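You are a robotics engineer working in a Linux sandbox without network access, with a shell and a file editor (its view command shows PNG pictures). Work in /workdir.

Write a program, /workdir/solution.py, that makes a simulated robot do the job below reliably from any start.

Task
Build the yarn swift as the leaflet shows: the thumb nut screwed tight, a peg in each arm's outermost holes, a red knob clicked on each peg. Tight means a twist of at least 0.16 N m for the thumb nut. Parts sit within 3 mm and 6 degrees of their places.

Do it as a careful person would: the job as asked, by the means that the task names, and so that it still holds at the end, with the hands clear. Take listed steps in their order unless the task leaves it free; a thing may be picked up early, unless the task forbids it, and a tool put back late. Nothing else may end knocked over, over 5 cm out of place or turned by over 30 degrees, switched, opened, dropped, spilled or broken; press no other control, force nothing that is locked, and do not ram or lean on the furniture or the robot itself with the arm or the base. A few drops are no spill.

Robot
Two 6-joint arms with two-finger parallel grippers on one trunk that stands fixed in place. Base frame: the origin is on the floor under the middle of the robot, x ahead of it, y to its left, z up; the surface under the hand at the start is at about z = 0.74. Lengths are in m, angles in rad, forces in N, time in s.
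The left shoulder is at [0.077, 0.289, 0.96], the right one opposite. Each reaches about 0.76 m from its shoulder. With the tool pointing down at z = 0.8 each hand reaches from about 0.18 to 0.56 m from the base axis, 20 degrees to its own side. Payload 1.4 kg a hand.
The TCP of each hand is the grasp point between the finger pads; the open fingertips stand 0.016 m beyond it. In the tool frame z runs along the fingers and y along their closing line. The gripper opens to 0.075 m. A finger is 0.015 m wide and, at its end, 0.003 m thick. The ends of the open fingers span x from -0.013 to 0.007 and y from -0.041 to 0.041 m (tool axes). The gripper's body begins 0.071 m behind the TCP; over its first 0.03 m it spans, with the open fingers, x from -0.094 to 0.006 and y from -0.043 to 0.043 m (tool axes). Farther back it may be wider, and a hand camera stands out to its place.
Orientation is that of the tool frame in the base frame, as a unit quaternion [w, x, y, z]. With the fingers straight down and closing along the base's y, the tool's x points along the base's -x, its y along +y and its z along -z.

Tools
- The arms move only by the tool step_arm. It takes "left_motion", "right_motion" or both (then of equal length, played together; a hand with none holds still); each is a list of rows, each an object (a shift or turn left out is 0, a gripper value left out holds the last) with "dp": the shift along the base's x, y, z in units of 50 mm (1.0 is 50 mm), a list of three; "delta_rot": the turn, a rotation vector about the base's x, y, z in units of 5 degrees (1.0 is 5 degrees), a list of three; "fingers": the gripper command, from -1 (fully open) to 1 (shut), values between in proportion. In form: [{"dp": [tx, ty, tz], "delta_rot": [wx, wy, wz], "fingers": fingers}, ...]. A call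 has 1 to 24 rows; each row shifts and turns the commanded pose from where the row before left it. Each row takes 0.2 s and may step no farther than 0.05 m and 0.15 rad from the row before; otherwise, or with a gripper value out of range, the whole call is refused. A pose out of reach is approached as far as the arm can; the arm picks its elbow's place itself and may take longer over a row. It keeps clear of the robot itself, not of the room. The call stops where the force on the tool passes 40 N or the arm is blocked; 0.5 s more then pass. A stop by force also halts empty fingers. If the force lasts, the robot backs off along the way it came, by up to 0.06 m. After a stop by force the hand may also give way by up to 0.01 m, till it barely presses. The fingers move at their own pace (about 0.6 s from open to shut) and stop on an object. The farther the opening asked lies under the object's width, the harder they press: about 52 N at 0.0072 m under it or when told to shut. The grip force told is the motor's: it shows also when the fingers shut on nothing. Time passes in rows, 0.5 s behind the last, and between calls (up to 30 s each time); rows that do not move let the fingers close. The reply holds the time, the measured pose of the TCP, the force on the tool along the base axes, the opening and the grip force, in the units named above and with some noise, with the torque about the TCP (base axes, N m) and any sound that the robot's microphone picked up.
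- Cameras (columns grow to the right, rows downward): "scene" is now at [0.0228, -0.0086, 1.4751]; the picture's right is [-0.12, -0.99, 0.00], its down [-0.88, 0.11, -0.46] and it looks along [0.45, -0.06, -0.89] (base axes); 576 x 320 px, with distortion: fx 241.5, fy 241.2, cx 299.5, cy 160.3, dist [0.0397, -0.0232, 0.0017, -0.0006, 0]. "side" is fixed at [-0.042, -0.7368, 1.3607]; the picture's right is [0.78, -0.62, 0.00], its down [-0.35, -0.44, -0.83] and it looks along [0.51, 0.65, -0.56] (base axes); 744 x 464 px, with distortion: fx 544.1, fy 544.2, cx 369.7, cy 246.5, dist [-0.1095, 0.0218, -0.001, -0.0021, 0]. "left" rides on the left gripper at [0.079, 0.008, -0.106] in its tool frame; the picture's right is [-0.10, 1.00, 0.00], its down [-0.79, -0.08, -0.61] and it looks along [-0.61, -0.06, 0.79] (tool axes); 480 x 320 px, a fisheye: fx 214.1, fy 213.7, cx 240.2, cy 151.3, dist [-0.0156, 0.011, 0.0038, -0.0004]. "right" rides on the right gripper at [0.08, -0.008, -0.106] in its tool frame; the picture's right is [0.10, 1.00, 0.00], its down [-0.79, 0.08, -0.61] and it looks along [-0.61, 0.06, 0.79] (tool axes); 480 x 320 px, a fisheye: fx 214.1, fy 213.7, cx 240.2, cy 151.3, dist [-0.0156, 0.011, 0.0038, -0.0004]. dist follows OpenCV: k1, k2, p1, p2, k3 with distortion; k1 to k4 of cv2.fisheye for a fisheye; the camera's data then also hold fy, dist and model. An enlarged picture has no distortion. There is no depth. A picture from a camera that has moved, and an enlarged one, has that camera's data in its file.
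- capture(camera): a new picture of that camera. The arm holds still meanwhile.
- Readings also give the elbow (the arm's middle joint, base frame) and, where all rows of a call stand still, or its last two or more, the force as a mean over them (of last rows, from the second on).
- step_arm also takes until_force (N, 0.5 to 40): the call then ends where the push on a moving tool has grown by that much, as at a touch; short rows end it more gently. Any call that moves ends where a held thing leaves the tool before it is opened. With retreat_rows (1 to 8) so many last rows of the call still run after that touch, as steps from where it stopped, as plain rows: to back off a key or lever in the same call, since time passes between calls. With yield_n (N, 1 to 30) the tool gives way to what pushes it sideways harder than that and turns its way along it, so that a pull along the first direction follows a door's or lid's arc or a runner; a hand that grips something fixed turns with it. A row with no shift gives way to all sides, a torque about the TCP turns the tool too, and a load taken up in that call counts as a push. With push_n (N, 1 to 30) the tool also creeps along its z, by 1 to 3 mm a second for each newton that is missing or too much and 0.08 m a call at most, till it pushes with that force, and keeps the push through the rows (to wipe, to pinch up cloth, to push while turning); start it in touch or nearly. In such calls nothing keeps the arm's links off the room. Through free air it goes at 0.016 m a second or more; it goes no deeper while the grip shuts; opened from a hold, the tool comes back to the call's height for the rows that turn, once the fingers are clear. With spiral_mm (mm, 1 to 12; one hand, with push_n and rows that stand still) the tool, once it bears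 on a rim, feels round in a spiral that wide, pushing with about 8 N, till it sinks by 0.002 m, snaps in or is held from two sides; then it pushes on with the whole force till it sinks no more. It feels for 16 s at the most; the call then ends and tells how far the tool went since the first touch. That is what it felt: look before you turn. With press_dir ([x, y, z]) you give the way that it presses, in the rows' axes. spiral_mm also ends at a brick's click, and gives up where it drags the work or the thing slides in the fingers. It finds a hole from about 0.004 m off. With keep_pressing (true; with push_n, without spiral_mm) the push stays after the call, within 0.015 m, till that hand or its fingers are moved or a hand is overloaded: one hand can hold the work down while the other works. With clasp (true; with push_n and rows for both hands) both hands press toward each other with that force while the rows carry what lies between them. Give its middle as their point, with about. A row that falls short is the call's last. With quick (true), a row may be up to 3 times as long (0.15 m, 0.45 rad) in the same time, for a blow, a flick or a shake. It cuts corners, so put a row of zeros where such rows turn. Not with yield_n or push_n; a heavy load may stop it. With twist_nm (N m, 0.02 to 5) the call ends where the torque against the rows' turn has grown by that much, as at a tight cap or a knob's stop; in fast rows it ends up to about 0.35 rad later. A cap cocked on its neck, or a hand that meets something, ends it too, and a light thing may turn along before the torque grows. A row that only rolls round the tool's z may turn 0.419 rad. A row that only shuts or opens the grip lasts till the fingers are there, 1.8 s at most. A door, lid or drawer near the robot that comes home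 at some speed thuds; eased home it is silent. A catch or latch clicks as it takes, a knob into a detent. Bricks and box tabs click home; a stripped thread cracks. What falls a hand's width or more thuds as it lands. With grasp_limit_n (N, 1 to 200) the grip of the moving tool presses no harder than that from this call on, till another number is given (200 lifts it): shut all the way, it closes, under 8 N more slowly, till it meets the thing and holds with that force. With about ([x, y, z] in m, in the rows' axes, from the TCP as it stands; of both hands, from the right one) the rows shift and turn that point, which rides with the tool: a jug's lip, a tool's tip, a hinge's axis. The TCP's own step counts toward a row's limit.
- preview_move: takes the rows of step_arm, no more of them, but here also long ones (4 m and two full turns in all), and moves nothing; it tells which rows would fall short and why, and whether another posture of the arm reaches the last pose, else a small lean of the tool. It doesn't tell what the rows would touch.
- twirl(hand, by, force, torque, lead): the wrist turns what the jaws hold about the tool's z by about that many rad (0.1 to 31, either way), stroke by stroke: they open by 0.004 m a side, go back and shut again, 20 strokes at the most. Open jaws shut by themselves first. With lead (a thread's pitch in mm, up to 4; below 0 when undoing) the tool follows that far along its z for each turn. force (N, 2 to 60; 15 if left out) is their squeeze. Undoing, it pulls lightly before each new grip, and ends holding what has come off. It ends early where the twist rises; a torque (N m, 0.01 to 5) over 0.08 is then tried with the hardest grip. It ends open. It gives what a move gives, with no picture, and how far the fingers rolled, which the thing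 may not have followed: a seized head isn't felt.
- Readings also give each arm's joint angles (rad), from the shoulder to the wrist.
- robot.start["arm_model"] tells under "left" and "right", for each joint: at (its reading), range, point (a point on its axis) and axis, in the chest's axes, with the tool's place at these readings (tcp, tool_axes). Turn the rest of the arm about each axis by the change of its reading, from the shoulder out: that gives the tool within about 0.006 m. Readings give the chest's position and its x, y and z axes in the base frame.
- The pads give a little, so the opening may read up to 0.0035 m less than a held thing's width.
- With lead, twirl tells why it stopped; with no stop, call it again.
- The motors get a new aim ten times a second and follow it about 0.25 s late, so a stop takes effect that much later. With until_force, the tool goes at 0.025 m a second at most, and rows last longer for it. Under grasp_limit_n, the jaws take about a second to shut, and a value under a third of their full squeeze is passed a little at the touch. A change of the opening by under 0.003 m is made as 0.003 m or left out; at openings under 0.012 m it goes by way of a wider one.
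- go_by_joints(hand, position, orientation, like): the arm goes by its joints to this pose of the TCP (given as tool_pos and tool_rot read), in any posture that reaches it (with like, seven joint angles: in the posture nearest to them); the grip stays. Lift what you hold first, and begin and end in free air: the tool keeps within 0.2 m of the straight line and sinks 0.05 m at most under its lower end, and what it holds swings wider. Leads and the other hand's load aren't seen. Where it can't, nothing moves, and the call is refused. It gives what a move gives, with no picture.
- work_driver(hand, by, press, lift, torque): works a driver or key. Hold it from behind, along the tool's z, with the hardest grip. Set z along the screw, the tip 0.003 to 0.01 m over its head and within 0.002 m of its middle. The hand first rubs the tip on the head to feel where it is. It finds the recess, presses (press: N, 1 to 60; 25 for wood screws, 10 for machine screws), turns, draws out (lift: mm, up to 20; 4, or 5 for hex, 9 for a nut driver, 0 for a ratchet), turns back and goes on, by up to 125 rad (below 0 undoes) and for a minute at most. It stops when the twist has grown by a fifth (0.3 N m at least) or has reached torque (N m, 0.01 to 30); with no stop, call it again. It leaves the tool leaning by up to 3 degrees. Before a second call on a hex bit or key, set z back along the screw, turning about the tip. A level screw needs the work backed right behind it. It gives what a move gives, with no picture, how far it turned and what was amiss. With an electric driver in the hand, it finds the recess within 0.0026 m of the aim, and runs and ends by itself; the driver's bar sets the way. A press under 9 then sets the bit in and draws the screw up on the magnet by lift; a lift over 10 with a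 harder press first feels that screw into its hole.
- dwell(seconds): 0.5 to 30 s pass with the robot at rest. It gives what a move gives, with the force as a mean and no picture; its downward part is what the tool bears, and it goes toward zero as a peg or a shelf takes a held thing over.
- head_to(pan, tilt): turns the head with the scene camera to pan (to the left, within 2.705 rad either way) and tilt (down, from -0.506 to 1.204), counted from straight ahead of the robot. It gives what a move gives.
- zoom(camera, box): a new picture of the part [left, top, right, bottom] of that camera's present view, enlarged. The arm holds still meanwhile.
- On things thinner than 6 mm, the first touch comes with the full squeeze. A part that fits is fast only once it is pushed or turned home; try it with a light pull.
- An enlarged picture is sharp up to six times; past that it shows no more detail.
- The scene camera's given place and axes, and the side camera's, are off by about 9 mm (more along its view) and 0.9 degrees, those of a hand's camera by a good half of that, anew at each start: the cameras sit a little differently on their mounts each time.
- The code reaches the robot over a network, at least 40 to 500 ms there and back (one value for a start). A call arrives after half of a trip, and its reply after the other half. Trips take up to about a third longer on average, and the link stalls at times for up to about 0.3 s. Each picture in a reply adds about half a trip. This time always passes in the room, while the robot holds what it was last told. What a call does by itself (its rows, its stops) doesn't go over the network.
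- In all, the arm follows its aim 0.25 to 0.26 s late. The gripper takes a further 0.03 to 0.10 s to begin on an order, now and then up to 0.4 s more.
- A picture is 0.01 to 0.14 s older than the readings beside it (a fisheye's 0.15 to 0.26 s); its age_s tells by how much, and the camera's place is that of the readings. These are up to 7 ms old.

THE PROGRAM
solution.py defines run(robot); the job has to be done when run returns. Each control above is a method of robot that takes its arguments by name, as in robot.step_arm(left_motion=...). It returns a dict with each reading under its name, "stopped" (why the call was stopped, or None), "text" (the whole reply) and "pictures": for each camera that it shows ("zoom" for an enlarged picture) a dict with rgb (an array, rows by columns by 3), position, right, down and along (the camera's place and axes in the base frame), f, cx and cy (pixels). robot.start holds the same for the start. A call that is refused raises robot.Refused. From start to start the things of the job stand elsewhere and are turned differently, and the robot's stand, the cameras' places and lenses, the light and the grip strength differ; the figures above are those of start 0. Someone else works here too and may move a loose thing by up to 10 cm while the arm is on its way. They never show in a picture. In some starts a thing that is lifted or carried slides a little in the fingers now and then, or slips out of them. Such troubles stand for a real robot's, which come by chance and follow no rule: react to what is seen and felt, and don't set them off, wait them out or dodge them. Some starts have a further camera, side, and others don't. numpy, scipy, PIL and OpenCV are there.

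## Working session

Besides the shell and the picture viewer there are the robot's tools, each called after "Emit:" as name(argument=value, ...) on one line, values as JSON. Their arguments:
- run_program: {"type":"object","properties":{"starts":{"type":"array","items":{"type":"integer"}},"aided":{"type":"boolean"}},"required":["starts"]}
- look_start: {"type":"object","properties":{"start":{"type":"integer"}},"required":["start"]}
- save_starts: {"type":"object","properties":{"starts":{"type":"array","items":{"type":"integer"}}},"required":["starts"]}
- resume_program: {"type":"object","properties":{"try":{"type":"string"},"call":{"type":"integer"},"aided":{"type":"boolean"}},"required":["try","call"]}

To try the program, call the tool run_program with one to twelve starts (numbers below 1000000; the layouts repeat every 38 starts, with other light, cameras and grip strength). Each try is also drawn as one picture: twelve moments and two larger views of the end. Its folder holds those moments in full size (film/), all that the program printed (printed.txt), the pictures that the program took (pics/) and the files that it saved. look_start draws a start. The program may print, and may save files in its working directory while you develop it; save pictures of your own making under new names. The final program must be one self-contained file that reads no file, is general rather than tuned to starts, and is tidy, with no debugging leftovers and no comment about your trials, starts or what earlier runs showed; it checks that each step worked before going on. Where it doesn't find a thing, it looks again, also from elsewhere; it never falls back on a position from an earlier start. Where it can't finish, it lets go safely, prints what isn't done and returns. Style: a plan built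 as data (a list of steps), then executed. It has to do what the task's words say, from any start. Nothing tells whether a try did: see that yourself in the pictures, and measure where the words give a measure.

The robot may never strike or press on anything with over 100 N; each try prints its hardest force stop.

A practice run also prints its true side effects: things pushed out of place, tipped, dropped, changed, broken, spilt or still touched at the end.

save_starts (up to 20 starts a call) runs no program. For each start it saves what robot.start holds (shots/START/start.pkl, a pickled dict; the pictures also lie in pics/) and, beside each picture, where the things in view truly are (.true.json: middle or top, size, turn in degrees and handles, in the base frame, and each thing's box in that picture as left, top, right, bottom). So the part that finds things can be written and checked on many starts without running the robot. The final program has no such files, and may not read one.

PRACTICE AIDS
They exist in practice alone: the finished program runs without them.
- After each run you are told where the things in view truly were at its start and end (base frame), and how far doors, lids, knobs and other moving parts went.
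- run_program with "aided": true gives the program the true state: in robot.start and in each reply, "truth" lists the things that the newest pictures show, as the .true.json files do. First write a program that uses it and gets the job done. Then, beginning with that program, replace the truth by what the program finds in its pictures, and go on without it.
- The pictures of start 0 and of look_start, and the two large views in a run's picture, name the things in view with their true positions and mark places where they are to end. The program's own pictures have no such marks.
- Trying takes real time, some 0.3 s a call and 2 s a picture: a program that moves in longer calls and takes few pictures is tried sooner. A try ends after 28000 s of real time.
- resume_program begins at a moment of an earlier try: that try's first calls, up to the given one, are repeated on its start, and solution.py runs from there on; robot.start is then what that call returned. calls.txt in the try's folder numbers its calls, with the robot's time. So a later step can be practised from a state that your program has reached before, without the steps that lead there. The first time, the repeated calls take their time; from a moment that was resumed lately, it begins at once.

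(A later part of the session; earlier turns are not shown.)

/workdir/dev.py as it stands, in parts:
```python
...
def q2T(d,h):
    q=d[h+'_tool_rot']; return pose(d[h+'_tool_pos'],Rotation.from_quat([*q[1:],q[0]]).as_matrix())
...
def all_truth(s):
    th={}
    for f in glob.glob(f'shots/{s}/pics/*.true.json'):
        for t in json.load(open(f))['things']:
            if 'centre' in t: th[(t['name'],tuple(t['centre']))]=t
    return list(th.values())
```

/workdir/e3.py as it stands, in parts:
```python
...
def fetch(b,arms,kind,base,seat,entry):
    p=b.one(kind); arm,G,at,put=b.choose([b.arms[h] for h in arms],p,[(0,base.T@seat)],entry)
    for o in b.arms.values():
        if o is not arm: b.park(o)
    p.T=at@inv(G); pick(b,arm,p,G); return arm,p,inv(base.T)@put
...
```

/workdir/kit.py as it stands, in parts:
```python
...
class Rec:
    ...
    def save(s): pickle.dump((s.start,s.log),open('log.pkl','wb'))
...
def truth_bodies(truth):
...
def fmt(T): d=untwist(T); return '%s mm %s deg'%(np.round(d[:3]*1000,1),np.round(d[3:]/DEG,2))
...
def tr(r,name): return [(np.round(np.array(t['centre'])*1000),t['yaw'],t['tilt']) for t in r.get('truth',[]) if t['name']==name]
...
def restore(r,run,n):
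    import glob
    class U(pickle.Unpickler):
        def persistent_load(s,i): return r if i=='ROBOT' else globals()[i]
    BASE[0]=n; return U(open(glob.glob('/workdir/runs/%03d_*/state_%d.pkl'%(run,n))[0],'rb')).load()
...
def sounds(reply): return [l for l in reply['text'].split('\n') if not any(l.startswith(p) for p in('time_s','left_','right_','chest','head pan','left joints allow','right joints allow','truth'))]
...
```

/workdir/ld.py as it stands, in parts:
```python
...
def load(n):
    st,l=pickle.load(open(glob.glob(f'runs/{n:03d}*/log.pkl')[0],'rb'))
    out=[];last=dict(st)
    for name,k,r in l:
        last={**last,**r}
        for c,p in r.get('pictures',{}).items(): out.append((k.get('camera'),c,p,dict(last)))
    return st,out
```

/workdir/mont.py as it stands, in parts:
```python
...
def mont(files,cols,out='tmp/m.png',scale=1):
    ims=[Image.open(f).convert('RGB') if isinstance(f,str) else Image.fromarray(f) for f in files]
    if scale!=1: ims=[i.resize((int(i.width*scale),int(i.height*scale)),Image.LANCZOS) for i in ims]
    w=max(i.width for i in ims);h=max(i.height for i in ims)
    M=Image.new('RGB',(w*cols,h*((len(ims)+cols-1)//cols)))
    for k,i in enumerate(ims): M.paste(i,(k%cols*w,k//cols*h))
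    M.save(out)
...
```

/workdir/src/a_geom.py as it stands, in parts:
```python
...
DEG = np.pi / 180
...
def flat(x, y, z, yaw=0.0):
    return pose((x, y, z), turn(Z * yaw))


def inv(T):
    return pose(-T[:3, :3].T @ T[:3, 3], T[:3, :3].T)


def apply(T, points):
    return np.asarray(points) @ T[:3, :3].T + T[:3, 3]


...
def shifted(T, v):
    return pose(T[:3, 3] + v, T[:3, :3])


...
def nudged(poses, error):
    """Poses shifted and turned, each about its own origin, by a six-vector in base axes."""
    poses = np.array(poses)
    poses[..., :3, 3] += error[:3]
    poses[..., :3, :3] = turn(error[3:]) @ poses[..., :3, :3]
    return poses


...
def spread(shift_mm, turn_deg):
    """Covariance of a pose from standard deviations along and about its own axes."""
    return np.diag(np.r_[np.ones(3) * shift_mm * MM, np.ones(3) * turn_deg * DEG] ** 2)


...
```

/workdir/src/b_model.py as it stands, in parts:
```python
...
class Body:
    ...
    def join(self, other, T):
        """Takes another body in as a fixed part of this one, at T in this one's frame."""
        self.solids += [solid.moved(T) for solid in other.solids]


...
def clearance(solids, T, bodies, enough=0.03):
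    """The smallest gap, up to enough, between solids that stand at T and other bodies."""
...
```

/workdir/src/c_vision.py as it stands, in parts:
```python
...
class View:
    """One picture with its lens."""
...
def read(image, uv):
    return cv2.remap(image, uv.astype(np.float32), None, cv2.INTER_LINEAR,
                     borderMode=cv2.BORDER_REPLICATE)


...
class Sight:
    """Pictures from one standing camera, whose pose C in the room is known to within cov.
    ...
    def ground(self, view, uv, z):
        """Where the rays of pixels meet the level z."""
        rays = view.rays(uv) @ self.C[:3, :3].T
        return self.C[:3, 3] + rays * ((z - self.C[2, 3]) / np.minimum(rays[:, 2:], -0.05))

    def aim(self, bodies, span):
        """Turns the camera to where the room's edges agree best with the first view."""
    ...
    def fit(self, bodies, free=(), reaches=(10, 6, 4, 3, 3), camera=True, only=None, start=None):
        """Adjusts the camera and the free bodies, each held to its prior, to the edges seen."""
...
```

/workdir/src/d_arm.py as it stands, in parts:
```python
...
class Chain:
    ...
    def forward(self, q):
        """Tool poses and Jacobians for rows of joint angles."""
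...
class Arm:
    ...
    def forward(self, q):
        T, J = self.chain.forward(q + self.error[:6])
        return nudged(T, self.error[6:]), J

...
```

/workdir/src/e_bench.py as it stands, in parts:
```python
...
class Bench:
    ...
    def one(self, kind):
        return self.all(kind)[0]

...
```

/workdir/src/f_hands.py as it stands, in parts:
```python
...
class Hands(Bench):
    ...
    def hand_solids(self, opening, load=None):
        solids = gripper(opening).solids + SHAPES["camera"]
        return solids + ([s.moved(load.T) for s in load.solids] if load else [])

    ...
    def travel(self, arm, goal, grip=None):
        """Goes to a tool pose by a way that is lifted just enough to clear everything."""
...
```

```bash
cd /workdir && cat kit.py x_common.py e3.py mk.py last.sh dev.py
```

```text
import pickle,time
np.set_printoptions(precision=2, suppress=True, linewidth=200)
class Rec:
    def __init__(s,robot): s.r=robot; s.start=robot.start; s.Refused=robot.Refused; s.log=[]
    def __getattr__(s,n):
        if n.startswith('__') or n=='r': raise AttributeError(n)
        def f(**k):
            r=getattr(s.r,n)(**k); s.log.append((n,k,r)); return r
        return f
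    def save(s): pickle.dump((s.start,s.log),open('log.pkl','wb'))
def down(p,yaw=0,pitch=0): return pose(p,turn(Z*yaw*DEG)@turn(-Y*pitch*DEG)@np.diag([-1.,1,-1]))
def err(goal,T): return pose_errors(goal[None],T[None])[0]*np.r_[[1000]*3,[57.3]*3]
def truth_bodies(truth):
    out=[]
    for t in truth:
        if 'yaw' not in t: continue
        c=np.array(t['centre']); n=t['name']; yaw=t['yaw']*DEG
        k={'swift foot':'foot','cross foot':'cross foot','swift spacer':'spacer','thrust washer':'washer','thumb nut':'nut','swift peg':'peg','peg knob':'knob'}.get(n)
        if n=='swift arm': k='upper arm' if t['tilt']>90 else 'lower arm'
        if k: out.append(Body(k,flat(c[0],c[1],c[2]-t['size'][2]/2,yaw),spread([3,3,.5],[.3,.3,3])))
    w=[b for b in out if b.kind=='washer'][0]
    o=np.array([w.p[0]+.01,w.p[1]-.19,.749])
    out=[b for b in out if b.kind!='foot']
    return [Body('board',flat(*o)),Body('foot',flat(*o,-45*DEG))]+out
def overlay(s,bodies,k=0,scale=2,reach=3,crop=None,step=4):
    v=s.views[k]; im=cv2.resize(v.rgb.astype(np.uint8),None,fx=scale,fy=scale,interpolation=cv2.INTER_CUBIC)
    o=Outline(v,s.place(bodies),None,step)
    if len(o.P):
        off,ok=o.measure(v,reach)
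        for uv,d,f in zip(o.uv,off,ok):
            u,w=((uv+0.5)*scale-0.5).round().astype(int)
            im[max(w-(scale>1),0):w+1,max(u-(scale>1),0):u+1]=(0,0,255) if f and abs(d)<1.3 else (255,0,255)
    if crop: im=im[crop[1]*scale:crop[3]*scale,crop[0]*scale:crop[2]*scale]
    return im
def fmt(T): d=untwist(T); return '%s mm %s deg'%(np.round(d[:3]*1000,1),np.round(d[3:]/DEG,2))
from PIL import Image
NPIC=[0]
def show(sight,bodies,tag=''):
    ims=[overlay(sight,bodies,k,1,step=4) for k in range(len(sight.views))]
    H=max(i.shape[0] for i in ims); im=np.hstack([np.pad(i,((0,H-i.shape[0]),(0,0),(0,0))) for i in ims])
    NPIC[0]+=1; Image.fromarray(im).save('o%02d_%s.png'%(NPIC[0],tag))
def tr(r,name): return [(np.round(np.array(t['centre'])*1000),t['yaw'],t['tilt']) for t in r.get('truth',[]) if t['name']==name]
def scene_truth(b):
    r=b.robot; L,R=b.arms['left'],b.arms['right']
    for a,p,y in((L,(.25,.42,1.0),20),(R,(.25,-.45,1.0),-20)): a.follow(a.sweep(a.chain.solve(down(p,y))[0][0]))
    r.head_to(pan=-0.05,tilt=1.0); x=r.capture(camera='scene'); b.bodies=truth_bodies(x['truth']); b.one('foot').cov=ON_TOP
    print([k.kind for k in b.bodies])
import io
class _P(pickle.Pickler):
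    def persistent_id(s,o):
        if isinstance(o,Rec): return 'ROBOT'
        if isinstance(o,type) and globals().get(o.__name__) is o and o.__module__ not in ('builtins',) and not o.__module__.startswith(('numpy','scipy')): return o.__name__
def checkpoint(b,tag):
    n=BASE[0]+len(b.robot.log); f=open('state_%d.pkl'%n,'wb')
    for a in b.arms.values(): a.reply={k:v for k,v in a.reply.items() if k not in('pictures',)}
    _P(f).dump(b); print('== checkpoint',tag,'call',n)
BASE=[0]
def restore(r,run,n):
    import glob
    class U(pickle.Unpickler):
        def persistent_load(s,i): return r if i=='ROBOT' else globals()[i]
    BASE[0]=n; return U(open(glob.glob('/workdir/runs/%03d_*/state_%d.pkl'%(run,n))[0],'rb')).load()
VERBOSE=[1]
_look=Bench.look
def _look2(b,arm,close=None,free=(),*a,**k):
    old=[x.T.copy() for x in free]; T0=arm.T; s=_look(b,arm,close,free,*a,**k); show(s,b.around(arm),'c%d'%(BASE[0]+len(b.robot.log)))
    if VERBOSE[0]: print(' o%d'%NPIC[0],'hand',np.round(err(arm.T,T0),1),*['| %s %s %.2f/%d'%(x.kind,np.round(untwist(inv(o)@x.T)*np.r_[[1000]*3,[57.3]*3],1),x.support,x.seen) for x,o in zip(free,old)])
    return s
Bench.look=_look2
def sounds(reply): return [l for l in reply['text'].split('\n') if not any(l.startswith(p) for p in('time_s','left_','right_','chest','head pan','left joints allow','right joints allow','truth'))]
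def scene_truth(b):
    r=b.robot
    for a in b.arms.values(): a.follow(a.sweep(a.solve(down(PARK[a.hand],np.degrees(a.chain.bearing(PARK[a.hand]))))[0][0]))
    r.head_to(pan=-0.05,tilt=1.0); x=r.capture(camera='scene'); b.bodies=truth_bodies(x['truth'])
    for k in b.bodies: k.cov=ON_TOP
def pick(b,arm,part,G,lift=.03):
    w=GRIPS[part.kind][0]
    b.travel(arm,shifted(part.T@G,Z*.05),w+.018)
    b.look(arm,part.p+Z*.01,[part])
    arm.move(shifted(part.T@G,Z*.004),pace=.015); n=len(b.robot.log); e=err(part.T@G,arm.T); arm.trim(part.T@G,np.zeros(3),np.diag([2*MM]*2+[1.5*MM]+[1.5*DEG]*3),4)
    print(' pick',part.kind,e,'->',err(part.T@G,arm.T),len(b.robot.log)-n)
    x=arm.grip(0); o=arm.opening
    b.bodies.remove(part); part.T=inv(arm.T)@part.T; part.carried=True; arm.load=part
    arm.move(shifted(arm.T,Z*lift),pace=.015); print(' grip',o,arm.opening,x[arm.hand+'_gripper_force'],sounds(arm.reply))
def mate(b,arm,base,seat,entry,zpt=0.0,depth=.006):
    part=arm.load; P=lambda h: shifted(base.T@seat,Z*h)@inv(part.T)
    b.travel(arm,P(entry+.02))
    for k in range(3):
        b.look(arm,apply(arm.T@part.T,[0,0,0]),[part,base])
        q=arm.solve(P(entry),arm.q)[0][0]; J=arm.forward(q)[1][0][:,1]; per=-1/J[2]
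        goal=arm.forward(q-np.eye(6)[1]*per*.005)[0][0]
        slack=np.diag([.6*MM,.6*MM,0,DEG,DEG,DEG]); slack[2]=J*per*.0025
        pt=apply(part.T,[0,0,zpt]); e0=err(goal@pose(pt),arm.T@pose(pt)); n0=len(b.robot.log)
        w=arm.trim(goal,pt,slack); print('  err',e0,'->',err(goal@pose(pt),arm.T@pose(pt)),'%.1f'%w,len(b.robot.log)-n0)
        if k and len(b.robot.log)==n0: break
    def st(tag): print(tag,'part rel seat',fmt(inv(base.T@seat)@arm.T@part.T),arm.force,sounds(arm.reply))
    h=(inv(base.T@seat)@arm.T@part.T)[2,3]-entry
    arm.follow([arm.q+np.eye(6)[1]*per*(h+depth)*t for t in (.33,.66,1)],free=False); st('entered?')
    return st,P
def release(b,arm,up=.04):
    part=arm.load; part.T=arm.T@part.T; part.carried=False; arm.load=None; part.cov=ON_TOP
    x=arm.grip(arm.opening+.012); arm.move(shifted(arm.T,Z*up)); print(' released',sounds(x),sounds(arm.reply)); return part
def best_yaw(b,arm,f,opening,but,load=None):
    ys=np.arange(-180,180,15)*DEG; Ts=np.array([f(y) for y in ys]); c=strain(arm,Ts)+strain(arm,nudged(Ts,np.r_[0,0,.06,0,0,0]))
    for i in np.argsort(c):
        if np.isfinite(c[i]) and clearance(b.hand_solids(opening),Ts[i],b.obstacles(*but))>.0015: return ys[i]
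    raise Setback('no yaw')
def rel_yaw(base,yaw): return yaw-yaw_of(base.T)
def pick(b,arm,part,G,lift=.03):
    w=GRIPS[part.kind][0]
    b.travel(arm,shifted(part.T@G,Z*.05),w+.018)
    b.look(arm,part.p+Z*.01,[part])
    arm.move(shifted(part.T@G,Z*.004),pace=.015); n=len(b.robot.log); e=err(part.T@G,arm.T); arm.trim(part.T@G,np.zeros(3),np.diag([2*MM]*2+[1.5*MM]+[1.5*DEG]*3),4)
    print(' pick',part.kind,e,'->',err(part.T@G,arm.T),len(b.robot.log)-n)
    x=arm.grip(0); o=arm.opening
    b.bodies.remove(part); part.T=inv(arm.T)@part.T; part.carried=True; arm.load=part
    arm.move(shifted(arm.T,Z*lift),pace=.015); print(' grip',o,arm.opening,x[arm.hand+'_gripper_force'],sounds(arm.reply))
def mate(b,arm,base,seat,entry,zpt=0.0,depth=.006):
    part=arm.load; P=lambda h: shifted(base.T@seat,Z*h)@inv(part.T)
    b.travel(arm,P(entry+.02))
    for k in range(3):
        b.look(arm,apply(arm.T@part.T,[0,0,0]),[part,base])
        q=arm.solve(P(entry),arm.q)[0][0]; J=arm.forward(q)[1][0][:,1]; per=-1/J[2]
        goal=arm.forward(q-np.eye(6)[1]*per*.005)[0][0]
        slack=np.diag([.6*MM,.6*MM,0,DEG,DEG,DEG]); slack[2]=J*per*.0025
        pt=apply(part.T,[0,0,zpt]); e0=err(goal@pose(pt),arm.T@pose(pt)); n0=len(b.robot.log)
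        w=arm.trim(goal,pt,slack); print('  err',e0,'->',err(goal@pose(pt),arm.T@pose(pt)),'%.1f'%w,len(b.robot.log)-n0)
        if k and len(b.robot.log)==n0: break
    def st(tag): print(tag,'part rel seat',fmt(inv(base.T@seat)@arm.T@part.T),arm.force,sounds(arm.reply))
    h=(inv(base.T@seat)@arm.T@part.T)[2,3]-entry
    arm.follow([arm.q+np.eye(6)[1]*per*(h+depth)*t for t in (.33,.66,1)],free=False); st('entered?')
    return st,P
def release(b,arm,up=.04):
    part=arm.load; part.T=arm.T@part.T; part.carried=False; arm.load=None; part.cov=ON_TOP
    x=arm.grip(arm.opening+.012); arm.move(shifted(arm.T,Z*up)); print(' released',sounds(x),sounds(arm.reply)); return part
def best_yaw(b,arm,f,opening,but,load=None):
    ys=np.arange(-180,180,15)*DEG; Ts=np.array([f(y) for y in ys]); c=strain(arm,Ts)+strain(arm,nudged(Ts,np.r_[0,0,.06,0,0,0]))
    for i in np.argsort(c):
        if np.isfinite(c[i]) and clearance(b.hand_solids(opening),Ts[i],b.obstacles(*but))>.0015: return ys[i]
    raise Setback('no yaw')
def rel_yaw(base,yaw): return yaw-yaw_of(base.T)
def fetch(b,arms,kind,base,seat,entry):
    p=b.one(kind); arm,G,at,put=b.choose([b.arms[h] for h in arms],p,[(0,base.T@seat)],entry)
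    for o in b.arms.values():
        if o is not arm: b.park(o)
    p.T=at@inv(G); pick(b,arm,p,G); return arm,p,inv(base.T)@put
def part_on(b,kind,base,z,yaw,entry,zpt=0):
    arm,p,seat=fetch(b,['left','right'],kind,base,flat(0,0,z,yaw*DEG),entry)
    st,P=mate(b,arm,base,seat,entry,zpt)
    arm.move(P(.012),P(-.004),pace=.01,free=False); st('-4')
    release(b,arm,entry+.012); x=b.robot.capture(camera=arm.hand); print([tr(x,n) for n in ('swift foot','cross foot','swift spacer','thrust washer','swift arm')])
    return p,seat
def run(robot):
    r=Rec(robot); b=Hands(r); L,R=b.arms['left'],b.arms['right']
    try:
        scene_truth(b); foot=b.one('foot')
        for a,dy in((R,-.12),(L,.13)):
            b.travel(a,down(foot.p+[-0.04,dy,.15],0)); s,h=b.calibrate(a); print(a.hand,fmt(h.T),h.support,np.round(a.error*1000)); show(s,b.bodies+[h],'cal')
            if a is R: b.park(a)
        for kind,z,yaw,entry,zpt in (('cross foot',0,90,.081,.009),('spacer',.018,0,.072,0),('washer',.052,0,.038,0)):
            foot.join(*part_on(b,kind,foot,z,yaw,entry,zpt)); checkpoint(b,kind)
        p,_=part_on(b,'lower arm',foot,.058,0,.032); b.bodies.append(p); checkpoint(b,'lower')
        p.join(*part_on(b,'upper arm',p,0,90,.023,.009)); checkpoint(b,'upper')
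    finally: r.save()
"""python3 mk.py [exp.py] -> solution.py = src/* (+ devkit + experiment)"""
import sys,glob
s=''.join(open(f).read() for f in sorted(glob.glob('/workdir/src/[a-z]_*.py')))
if len(sys.argv)>1: s+='\n\n'+open('/workdir/kit.py').read()+'\n\n'+open(sys.argv[1]).read()
open('/workdir/solution.py','w').write(s)
compile(s,'solution.py','exec')
#!/bin/bash
cd /workdir; date; d=$(ls -d runs/*|tail -1); cut -c1-${1:-250} $d/printed.txt | tail -n ${2:-200}
import glob,pickle,time,json
for _f in sorted(glob.glob('/workdir/src/[a-z]_*.py')): exec(compile(open(_f).read(),_f,'exec'))
from mont import mont
from ld import load
np.set_printoptions(precision=2, suppress=True, linewidth=200)
def q2T(d,h):
    q=d[h+'_tool_rot']; return pose(d[h+'_tool_pos'],Rotation.from_quat([*q[1:],q[0]]).as_matrix())
exec(open('/workdir/kit.py').read())
def all_truth(s):
    th={}
    for f in glob.glob(f'shots/{s}/pics/*.true.json'):
        for t in json.load(open(f))['things']:
            if 'centre' in t: th[(t['name'],tuple(t['centre']))]=t
    return list(th.values())
```

View /workdir/runs/016_start15/film.png

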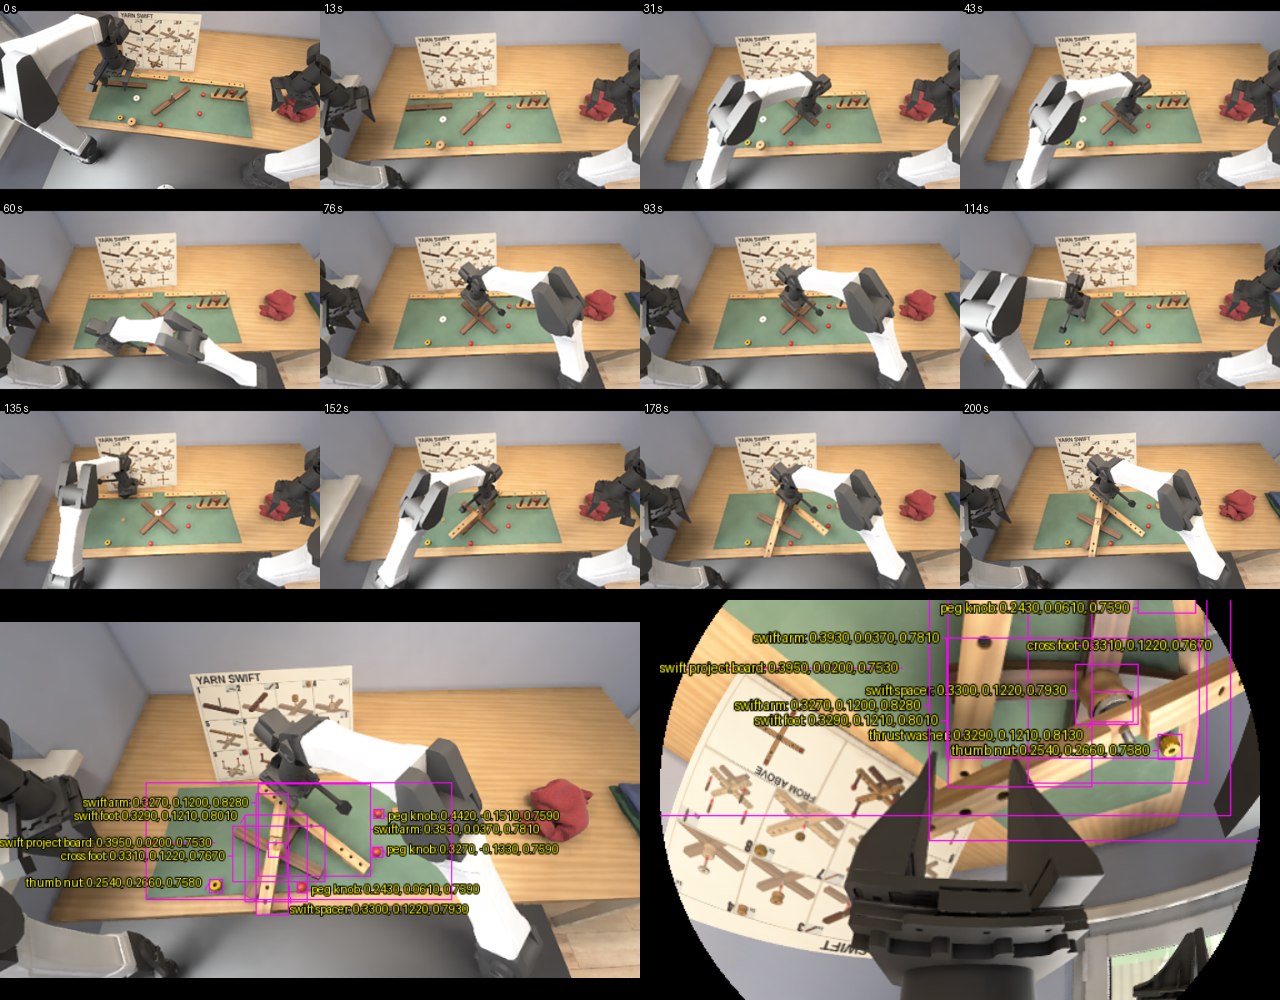

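```bash
cd /workdir && cat runs/016_start15/printed.txt | cut -c1-220 | tail -30; sed -n 108,150p runs/016_start15/calls.txt | cut -c1-160; ls runs/016_start15; cat ld.py mont.py
```

```text
-4 part rel seat [-0.2 -1.8  3.1] mm [-0.08  0.29 -0.11] deg [0.9, 0.4, 5.7] []
 released [] []
[[(array([386.,  22., 794.]), -45.0, 0)], [(array([386.,  22., 758.]), -135.0, 180)], [(array([386.,  22., 784.]), 0.0, 0)], [(array([386.,  22., 804.]), -121.0, 0)], [(array([525., 235., 758.]), -90.0, 0), (array([ 525.
== checkpoint washer call 90
 o13 hand [ 0.6  1.2  2.2 -0.3 -0.3  0.4] | lower arm [-0.   0.1 -0.  -0.   0.   0.1] 0.93/383
 pick lower arm [-2.35 -2.3  -8.39  0.11  0.92 -0.07] -> [ 0.97 -0.08 -0.74  0.04  0.54  0.29] 2
 grip 0.0297 0.0297 55.4 []
 o14 hand [-0.7 -0.9 -2.4 -0.1  0.4 -0.5] | lower arm [-0.7 -0.4 -0.1 -0.   0.1 -0. ] 0.81/316 | foot [-0.1  0.8  0.   0.  -0.  -0.1] 0.87/272
  err [ 9.37  0.45 -9.51 -0.37 -1.58  1.06] -> [ 0.86  0.17  2.05 -0.4  -0.74  0.91] 0.9 3
 o15 hand [ 0.3  0.3  0.8  0.1 -0.1  0. ] | lower arm [-0.  -0.  -0.1  0.   0.2 -0. ] 0.81/336 | foot [-0.2 -0.   0.   0.  -0.  -0.1] 0.86/257
  err [ 0.42  0.04  1.33 -0.58 -0.82  0.81] -> [ 0.42  0.04  1.33 -0.58 -0.82  0.81] 0.8 0
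entered? part rel seat [-1.8 -0.7 25.3] mm [-0.13  1.71 -0.65] deg [-6.7, 5.3, -2.7] []
-4 part rel seat [-0.1  0.6 -0.7] mm [0.06 0.28 0.28] deg [-0.8, -1.5, 4.4] []
 released [] []
[[(array([385.,  22., 794.]), -45.0, 0)], [(array([386.,  22., 758.]), -135.0, 180)], [(array([386.,  22., 784.]), 0.0, 0)], [(array([386.,  22., 804.]), -121.0, 0)], [(array([386.,  22., 816.]), -45.0, 0), (array([ 525.
== checkpoint lower call 111
 o16 hand [ 1.1  1.2  1.6 -0.6 -0.   0.2] | upper arm [-0.2 -0.5 -0.   0.   0.  -0. ] 0.69/374
 pick upper arm [ 0.22  1.85 -3.65  0.19 -0.26  0.27] -> [0.04 0.16 0.09 0.04 0.27 0.02] 1
 grip 0.0297 0.0297 55.2 []
 o17 hand [ 3.5 -2.4  0.1  0.3  0.7  0.3] | upper arm [ 1.4  0.2 -0.  -0.1  0.  -0.2] 0.41/152 | lower arm [-0.  -0.1 -0.   0.  -0.   0.2] 0.01/348
  err [ -4.11   4.01 -12.83   0.85  -1.01  -0.33] -> [ 0.8   0.85  1.84 -0.06 -1.02  0.79] 0.9 5
 o18 hand [-0.2 -0.2 -0.7 -0.1 -0.   0. ] | upper arm [-0.1 -0.   0.  -0.   0.1 -0. ] 0.37/153 | lower arm [-0.3  4.6  0.  -0.  -0.   1.9] 0.03/320
  err [ 4.03  4.7   2.51  0.15 -1.08  2.63] -> [ 0.61  0.65  1.18 -0.3   0.21  0.15] 0.7 2
 o19 hand [-0.   0.  -0.3  0.   0.  -0. ] | upper arm [ 0.1 -0.  -0.1 -0.  -0.1  0. ] 0.44/150 | lower arm [ 0.1  3.3  0.  -0.  -0.   2.7] 0.02/335
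  err [ 2.88  2.96  1.58 -0.41  0.28  2.88] -> [-0.43 -0.47  0.76 -1.66  0.58 -0.17] 1.7 6
entered? part rel seat [ 1.3  0.3 22.7] mm [ 0.57 -1.74  0.14] deg [-5.0, -3.3, -0.6] []
-4 part rel seat [7.5 1.1 5.4] mm [ 0.41 -1.55  0.13] deg [0.3, -0.5, 1.2] []
 released [] []
[[(array([329., 121., 801.]), -29.0, 4)], [(array([331., 122., 767.]), -118.0, 176)], [(array([330., 122., 793.]), 19.0, 5)], [(array([329., 121., 813.]), -94.0, 5)], [(array([327., 120., 828.]), -8.0, 14), (array([393.,
== checkpoint upper call 144
108 151.8 s step_arm
109 152.9 s step_arm
110 154.5 s step_arm
111 154.7 s capture
112 160.0 s step_arm
113 164.4 s step_arm
114 164.6 s capture
115 164.8 s zoom
116 167.4 s step_arm
117 168.6 s step_arm
118 169.7 s step_arm
119 171.3 s step_arm
120 174.7 s step_arm
121 174.9 s capture
122 175.1 s zoom
123 177.1 s step_arm
124 178.3 s step_arm
125 179.6 s step_arm
126 180.8 s step_arm
127 182.1 s step_arm
128 182.2 s capture
129 182.4 s zoom
130 184.3 s step_arm
131 185.5 s step_arm
132 185.6 s capture
133 185.8 s zoom
134 187.7 s step_arm
135 188.9 s step_arm
136 190.2 s step_arm
137 191.4 s step_arm
138 192.7 s step_arm
139 193.9 s step_arm
140 195.6 s step_arm
141 197.4 s step_arm
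142 198.5 s step_arm
143 200.1 s step_arm
144 200.3 s capture
calls.txt
film
film.png
log.pkl
o01_cal.png
o02_cal.png
o03_c14.png
o04_c21.png
o05_c25.png
o06_c35.png
o07_c44.png
o08_c52.png
o09_c60.png
o10_c74.png
o11_c81.png
o12_c85.png
o13_c93.png
o14_c101.png
o15_c106.png
o16_c115.png
o17_c122.png
o18_c129.png
o19_c133.png
pics
printed.txt
solution.py
state_111.pkl
state_144.pkl
state_30.pkl
state_70.pkl
state_90.pkl
import pickle,glob,numpy as np
def load(n):
    st,l=pickle.load(open(glob.glob(f'runs/{n:03d}*/log.pkl')[0],'rb'))
    out=[];last=dict(st)
    for name,k,r in l:
        last={**last,**r}
        for c,p in r.get('pictures',{}).items(): out.append((k.get('camera'),c,p,dict(last)))
    return st,out
import sys,numpy as np
from PIL import Image
def mont(files,cols,out='tmp/m.png',scale=1):
    ims=[Image.open(f).convert('RGB') if isinstance(f,str) else Image.fromarray(f) for f in files]
    if scale!=1: ims=[i.resize((int(i.width*scale),int(i.height*scale)),Image.LANCZOS) for i in ims]
    w=max(i.width for i in ims);h=max(i.height for i in ims)
    M=Image.new('RGB',(w*cols,h*((len(ims)+cols-1)//cols)))
    for k,i in enumerate(ims): M.paste(i,(k%cols*w,k//cols*h))
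    M.save(out)
if __name__=='__main__':
    d=sys.argv[1]; import glob
    mont([glob.glob(f'{d}/pics/{int(n):03d}_*.png')[0] for n in sys.argv[4:]],int(sys.argv[2]),scale=float(sys.argv[3]))
```

```bash
cd /workdir && cat > t8.py <<'E'
exec(open('dev.py').read())
st,l=pickle.load(open('runs/016_start15/log.pkl','rb'))
class F: 
    def __init__(s,start): s.start=start
b=restore(None,16,111)
R=b.arms['right']
for i in range(112,121):
    n,k,r=l[i-1]
    print(i,n,len(k.get('right_motion',[])),r.get('right_tool_pos'),r.get('right_force'),r.get('stopped'),np.round(r.get('right_joint angles',[]),2), sounds(r) if n=='step_arm' else '')
n,k,r=l[119]
T=q2T(l[118][2],'right')
for row in k['right_motion']:
    T=nudged(T,np.r_[np.array(row['dp'])*.05,np.array(row['delta_rot'])*5*DEG]); print(np.round(T[:3,3],3),np.round(T[:3,0],2),np.round(T[:3,2],2))
E
python3 t8.py
```

```text
112 step_arm 0 [0.262, -0.4153, 0.9988] [1.4, -1.1, -0.2] None [-0.54  0.    0.    1.74  1.38  1.55  0.02] []
113 step_arm 19 [0.5207, -0.1699, 0.8194] [-8.0, -2.2, -0.1] None [ 0.25  0.91  0.    1.13  1.03  1.26 -1.28] []
114 capture 0 None None None [] 
115 zoom 0 None None None [] 
116 step_arm 6 [0.5243, -0.1721, 0.7717] [1.4, 1.3, 2.7] None [ 0.24  0.98  0.    1.2   0.89  1.25 -1.28] []
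117 step_arm 3 [0.5245, -0.1704, 0.768] [3.0, 0.2, 1.0] None [ 0.25  0.98  0.    1.22  0.86  1.25 -1.28] []
118 step_arm 1 [0.5243, -0.1697, 0.7679] [1.4, 0.4, 1.3] None [ 0.25  0.98  0.    1.22  0.86  1.25 -1.28] []
119 step_arm 5 [0.5199, -0.1716, 0.7892] [-1.1, 0.0, -4.0] None [ 0.25  0.94  0.    1.2   0.93  1.25 -1.28] []
120 step_arm 13 [0.4022, 0.042, 0.865] [-2.0, -3.7, -1.2] None [0.77 0.79 0.   1.17 0.89 1.52 0.01] []
[ 0.51 -0.18  0.81] [-0.04 -0.95 -0.32] [-0.03  0.32 -0.95]
[ 0.5  -0.18  0.83] [-0.04 -0.95 -0.32] [-0.03  0.32 -0.95]
[ 0.49 -0.18  0.86] [-0.04 -0.95 -0.32] [-0.03  0.32 -0.95]
[ 0.49 -0.15  0.84] [-0.15 -0.95 -0.29] [-0.01  0.29 -0.96]
[ 0.48 -0.12  0.84] [-0.25 -0.93 -0.27] [ 0.01  0.28 -0.96]
[ 0.47 -0.08  0.84] [-0.35 -0.9  -0.27] [ 0.04  0.27 -0.96]
[ 0.45 -0.05  0.85] [-0.45 -0.85 -0.27] [ 0.06  0.27 -0.96]
[ 0.44 -0.02  0.85] [-0.55 -0.79 -0.27] [ 0.09  0.27 -0.96]
[0.42 0.01 0.85] [-0.63 -0.72 -0.29] [ 0.12  0.27 -0.95]
[0.4  0.05 0.85] [-0.71 -0.64 -0.3 ] [ 0.15  0.28 -0.95]
[0.4  0.05 0.85] [-0.71 -0.64 -0.3 ] [ 0.15  0.28 -0.95]
[0.4  0.05 0.85] [-0.71 -0.64 -0.3 ] [ 0.15  0.28 -0.95]
[0.4  0.05 0.85] [-0.71 -0.64 -0.3 ] [ 0.15  0.28 -0.95]
```

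```bash
cd /workdir && cat > t8.py <<'E'
exec(open('dev.py').read())
import os; os.chdir('tmp')
st,l=pickle.load(open('../runs/016_start15/log.pkl','rb'))
for i in range(112,124):
    n,k,r=l[i-1]; print(i,n,tr(r,'swift foot'),tr(r,'swift arm'))
class Rp:
    def __init__(s,l,i): s.l=l; s.i=i; s.log=[]
    def __getattr__(s,n):
        def f(**k):
            a,_,r=s.l[s.i]; s.i+=1; assert a==n,(a,n); return r
        return f
r=Rp(l,111)
b=restore(r,16,111)
exec(open('../x_common.py').read()); exec(open('../e3.py').read().split('def run')[0])
R=b.arms['right']
base=b.one('lower arm')
arm,p,seat=fetch(b,['left','right'],'upper arm',base,flat(0,0,0,90*DEG),.023)
goal=shifted(base.T@seat,Z*.043)@inv(p.T)
def fol(path,*a,**k):
    solids=b.hand_solids(arm.opening,arm.load)
    last=arm.q
    for q in path:
      for t in (.5,1):
        T=arm.forward(last+(q-last)*t)[0][0]; print(T[:3,3]*1000,apply(T@p.T,[[-.18,0,0],[.18,0,0]])*1000 .__float__(),[round(clearance(solids,T,[x])*1000) for x in (b.one('foot'),base)]) if t==1 else print('   ',[round(clearance(solids,T,[x])*1000) for x in (b.one('foot'),base)])
      last=q
arm.follow=fol
np.set_printoptions(precision=0)
b.travel(arm,goal)
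E
python3 t8.py 2>&1 | tr -d '\n' | sed 's/\]\[/]\n[/g;s/\]    /]\n    /g'| cut -c1-200
```

```text
112 step_arm [] [(array([386.,  22., 816.]), -45.0, 0), (array([ 525., -195.,  758.]), -90.0, 180)]113 step_arm [(array([385.,  22., 794.]), -45.0, 0)] [(array([386.,  22., 816.]), -45.0, 0), (array([
    [17, 3]
[ 516. -173.  817.] [[ 516. -378.  797.] [ 517.  -18.  797.]] [30, -8]
    [30, -7]
[ 510. -175.  843.] [[ 509. -380.  823.] [ 510.  -20.  823.]] [30, 0]
    [30, 13]
[ 502. -177.  869.] [[ 502. -382.  849.] [ 503.  -22.  849.]] [30, 25]
    [30, 24]
[ 494. -148.  869.] [[ 471. -352.  855.] [ 511.    5.  844.]] [30, 23]
    [30, 22]
[ 484. -118.  869.] [[ 439. -319.  859.] [ 517.   32.  842.]] [30, 22]
    [30, 22]
[472. -87. 869.] [[ 405. -282.  861.] [ 521.   58.  840.]] [30, 22]
    [30, 22]
[458. -56. 869.] [[ 369. -242.  861.] [ 524.   83.  840.]] [30, 23]
    [30, 24]
[442. -24. 869.] [[ 333. -199.  859.] [ 523.  106.  842.]] [30, 24]
    [30, 24]
[424.   8. 870.] [[ 296. -153.  855.] [ 520.  129.  846.]] [19, 25]
    [13, 24]
[404.  40. 870.] [[ 259. -105.  850.] [ 513.  150.  850.]] [13, 24]
    [12, 23]
[404.  41. 869.] [[ 260. -105.  849.] [ 514.  150.  849.]] [11, 23]
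```

```bash
cd /workdir && cat > t9.py <<'E'
exec(open('dev.py').read())
for s in range(20):
    th=all_truth(s); w=[t for t in th if t['name']=='thrust washer']
    o=np.array(w[0]['centre'])+[.01,-.19,0] if w else None
    if o is None: continue
    o[2]=.749
    print(s,np.round(o[:2],3),' | '.join('%s %s %s %s'%(t['name'][:8],np.round((np.array(t['centre'])-o)*1000).astype(int),np.round(np.array(t['size'])*1000).astype(int),t.get('yaw')) for t in th if not any(k in t['name'] for k in('swift arm','swift peg','foot','knob','nut','spacer','washer','board','rack')))[:230])
E
python3 t9.py; python3 - <<'E'
import json
print(json.dumps(json.load(open('/workdir/shots/7/pics/000_scene.true.json')))[:1800])
E
```

```text
0 [ 0.48 -0.08] 
1 [ 0.43 -0.08] 
2 [0.43 0.02] 
3 [ 0.48 -0.13] 
4 [ 0.39 -0.13] 
{"time_s": 0.0, "things": [{"name": "cross foot", "centre": [0.405, 0.245, 0.758], "size": [0.25, 0.03, 0.018], "yaw": -88.0, "tilt": 180, "foot_top_z": [0.749, 0.767], "box": [167, 143, 252, 161]}, {"name": "swift spacer", "centre": [0.32, 0.331, 0.766], "size": [0.04, 0.04, 0.034], "yaw": -127.0, "tilt": 0, "foot_top_z": [0.749, 0.783], "box": [166, 170, 186, 186]}, {"name": "thrust washer", "centre": [0.325, 0.16, 0.76], "size": [0.034, 0.034, 0.006], "yaw": -90.0, "tilt": 0, "foot_top_z": [0.757, 0.763], "box": [231, 168, 244, 180]}, {"name": "swift arm", "centre": [0.475, 0.185, 0.758], "size": [0.36, 0.03, 0.018], "yaw": -90.0, "tilt": 0, "foot_top_z": [0.749, 0.767], "box": [172, 123, 288, 139]}, {"name": "swift arm", "centre": [0.475, -0.245, 0.758], "size": [0.36, 0.03, 0.018], "yaw": -90.0, "tilt": 180, "foot_top_z": [0.749, 0.767], "box": [309, 115, 423, 132]}, {"name": "swift peg", "centre": [0.39, -0.262, 0.796], "size": [0.014, 0.014, 0.089], "yaw": -90.0, "tilt":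 0, "foot_top_z": [0.752, 0.841]}, {"name": "swift peg", "centre": [0.39, -0.307, 0.796], "size": [0.014, 0.014, 0.089], "yaw": -90.0, "tilt": 0, "foot_top_z": [0.752, 0.841], "box": [388, 131, 401, 146]}, {"name": "swift peg", "centre": [0.39, -0.352, 0.796], "size": [0.014, 0.014, 0.089], "yaw": -90.0, "tilt": 0, "foot_top_z": [0.752, 0.841], "box": [403, 129, 416, 145]}, {"name": "swift peg", "centre": [0.39, -0.397, 0.796], "size": [0.014, 0.014, 0.089], "yaw": -90.0, "tilt": 0, "foot_top_z": [0.752, 0.841], "box": [418, 129, 432, 144]}, {"name": "thumb nut", "centre": [0.239, 0.242, 0.758], "size": [0.028, 0.028, 0.019], "yaw": -170.0, "tilt": 0, "foot_top_z": [0.749, 0.768], "box": [200, 199, 211, 210]}, {"name": "peg knob", "centre": [0.525, -0.303, 0.75], "size": [0.024, 0.024, 0.02], "yawTraceback (most recent call last):
  File "/workdir/t9.py", line 7, in <module>
    print(s,np.round(o[:2],3),' | '.join('%s %s %s %s'%(t['name'][:8],np.round((np.array(t['centre'])-o)*1000).astype(int),np.round(np.array(t['size'])*1000).astype(int),t.get('yaw')) for t in th if not any(k in t['name'] for k in('swift arm','swift peg','foot','knob','nut','spacer','washer','board','rack')))[:230])
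                              ~~~~~~~~~~^^^^^^^^^^^^^^^^^^^^^^^^^^^^^^^^^^^^^^^^^^^^^^^^^^^^^^^^^^^^^^^^^^^^^^^^^^^^^^^^^^^^^^^^^^^^^^^^^^^^^^^^^^^^^^^^^^^^^^^^^^^^^^^^^^^^^^^^^^^^^^^^^^^^^^^^^^^^^^^^^^^^^^^^^^^^^^^^^^^^^^^^^^^^^^^^^^^^^^^^^^^^^^^^^^^^^^^^^^^^^^^^^^^^^^^^^^^^^^^^^^^^^^^^^^^^^^^^^^^^^^^^^^^^^^
  File "/workdir/t9.py", line 7, in <genexpr>
    print(s,np.round(o[:2],3),' | '.join('%s %s %s %s'%(t['name'][:8],np.round((np.array(t['centre'])-o)*1000).astype(int),np.round(np.array(t['size'])*1000).astype(int),t.get('yaw')) for t in th if not any(k in t['name'] for k in('swift arm','swift peg','foot','knob','nut','spacer','washer','board','rack')))[:230])
                                                                                                                                             ~^^^^^^^^
KeyError: 'size'
```

View /workdir/start0/pics/000_side.png

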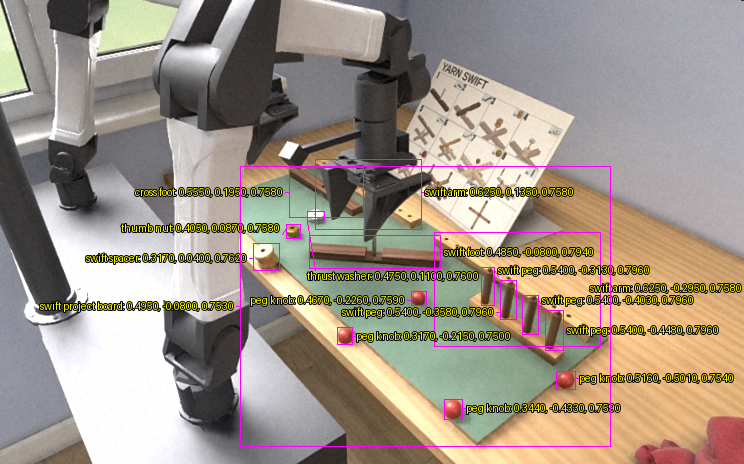

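```bash
cd /workdir && cat > t9.py <<'E'
exec(open('dev.py').read())
for s in range(20):
    th={}
    for f in glob.glob(f'shots/{s}/pics/*.true.json'):
        for t in json.load(open(f))['things']: th[(t['name'],tuple(t.get('centre',[])))]=t
    th=list(th.values()); w=[t for t in th if t['name']=='thrust washer']
    if not w: continue
    o=np.array(w[0]['centre'])+[.01,-.19,0]; o[2]=.749
    print(s,np.round(o[:2],3),' | '.join('%s %s %s %s'%(t['name'][:12],np.round((np.array(t['centre'])-o)*1000).astype(int) if 'centre' in t else t,np.round(np.array(t.get('size',[]))*1000).astype(int),t.get('yaw')) for t in th if not any(k in t['name'] for k in('swift arm','swift peg','foot','knob','nut','spacer','washer','board','rack')))[:230])
E
python3 t9.py; ls runs/016_start15/pics | head -50 | tr '\n' ' '
```

```text
0 [ 0.48 -0.08] 
1 [ 0.43 -0.08] 
2 [0.43 0.02] 
3 [ 0.48 -0.13] 
4 [ 0.39 -0.13] 
5 [ 0.43 -0.13] red jumper [  48 -669   18] [] None
6 [0.43 0.02] 
7 [ 0.34 -0.03] 
8 [0.39 0.07] red jumper [  48 -669   18] [] None
9 [ 0.39 -0.03] 
10 [ 0.48 -0.03] 
11 [ 0.39 -0.08] 
12 [0.43 0.07] 
13 [0.48 0.07] 
14 [ 0.43 -0.08] red jumper [  48 -669   18] [] None
15 [0.39 0.02] 
16 [ 0.48 -0.08] red jumper [  48 -669   18] [] None
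17 [0.48 0.02] 
18 [ 0.39 -0.03] 
19 [ 0.34 -0.08] 
000_left.json 000_left.png 000_right.json 000_right.png 000_scene.json 000_scene.png 000_side.json 000_side.png 005_scene.json 005_scene.png 007_right.json 007_right.png 008_zoom.json 008_zoom.png 012_left.json 012_left.png 013_zoom.json 013_zoom.png 016_left.json 016_left.png 017_zoom.json 017_zoom.png 025_left.json 025_left.png 026_zoom.json 026_zoom.png 029_left.json 029_left.png 030_zoom.json 030_zoom.png 037_left.json 037_left.png 043_right.json 043_right.png 044_zoom.json 044_zoom.png 054_right.json 054_right.png 055_zoom.json 055_zoom.png 064_right.json 064_right.png 065_zoom.json 065_zoom.png 073_right.json 073_right.png 074_zoom.json 074_zoom.png 087_right.json 087_right.png 
```

```bash
cd /workdir && python3 -c "
from PIL import Image
i=Image.open('runs/016_start15/pics/005_scene.png'); i.resize((i.width*2,i.height*2),Image.LANCZOS).save('tmp/m.png')"
```

```text
(no output)
```

View /workdir/tmp/m.png

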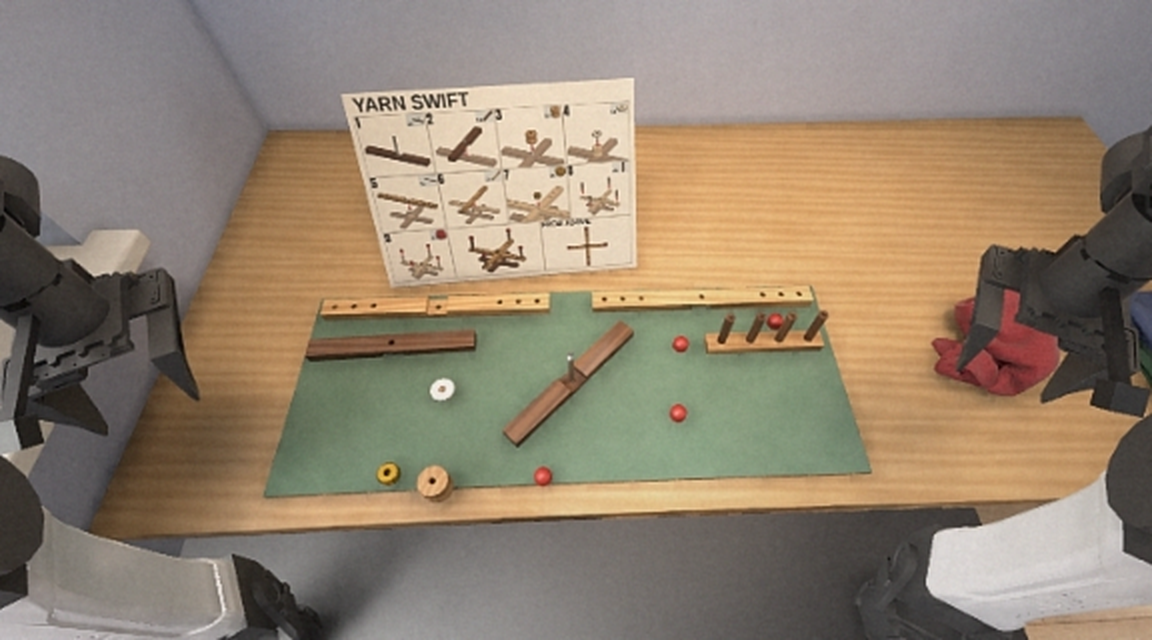

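```bash
cd /workdir && cat > t9.py <<'E'
exec(open('dev.py').read())
st,l=pickle.load(open('runs/016_start15/log.pkl','rb'))
r=l[4][2]; v=View(r['pictures']['scene']); B=truth_bodies(r['truth'])
s=Sight([v],v.T,spread(9,1)); s.aim(B,3*DEG); print(s.fit(B), fmt(inv(v.T)@s.C))
o=B[0].p
bl,br=s.ground(v,np.array([[391,288],[636,266]])/2,.74); print((bl-o)*1000,(br-o)*1000)
print((s.ground(v,np.array([[92,532],[1000,506],[268,131],[1080,118]])/2,.74)-o)*1000)
for z in (.9,.95,1.0):
    print(z,(s.ground(v,np.array([[341,94],[633,79]])/2,z)-o)*1000)
E
python3 t9.py; python3 - <<'E'
import sys; sys.path.insert(0,'/workdir')
from mont import mont
mont([f'/workdir/shots/{s}/pics/000_scene.png' for s in range(12)],3,'/workdir/tmp/m.png',.75)
E
```

```text
Traceback (most recent call last):
  File "/workdir/t9.py", line 3, in <module>
    r=l[4][2]; v=View(r['pictures']['scene']); B=truth_bodies(r['truth'])
                      ~~~~~~~~~~~~~^^^^^^^^^
KeyError: 'scene'
```

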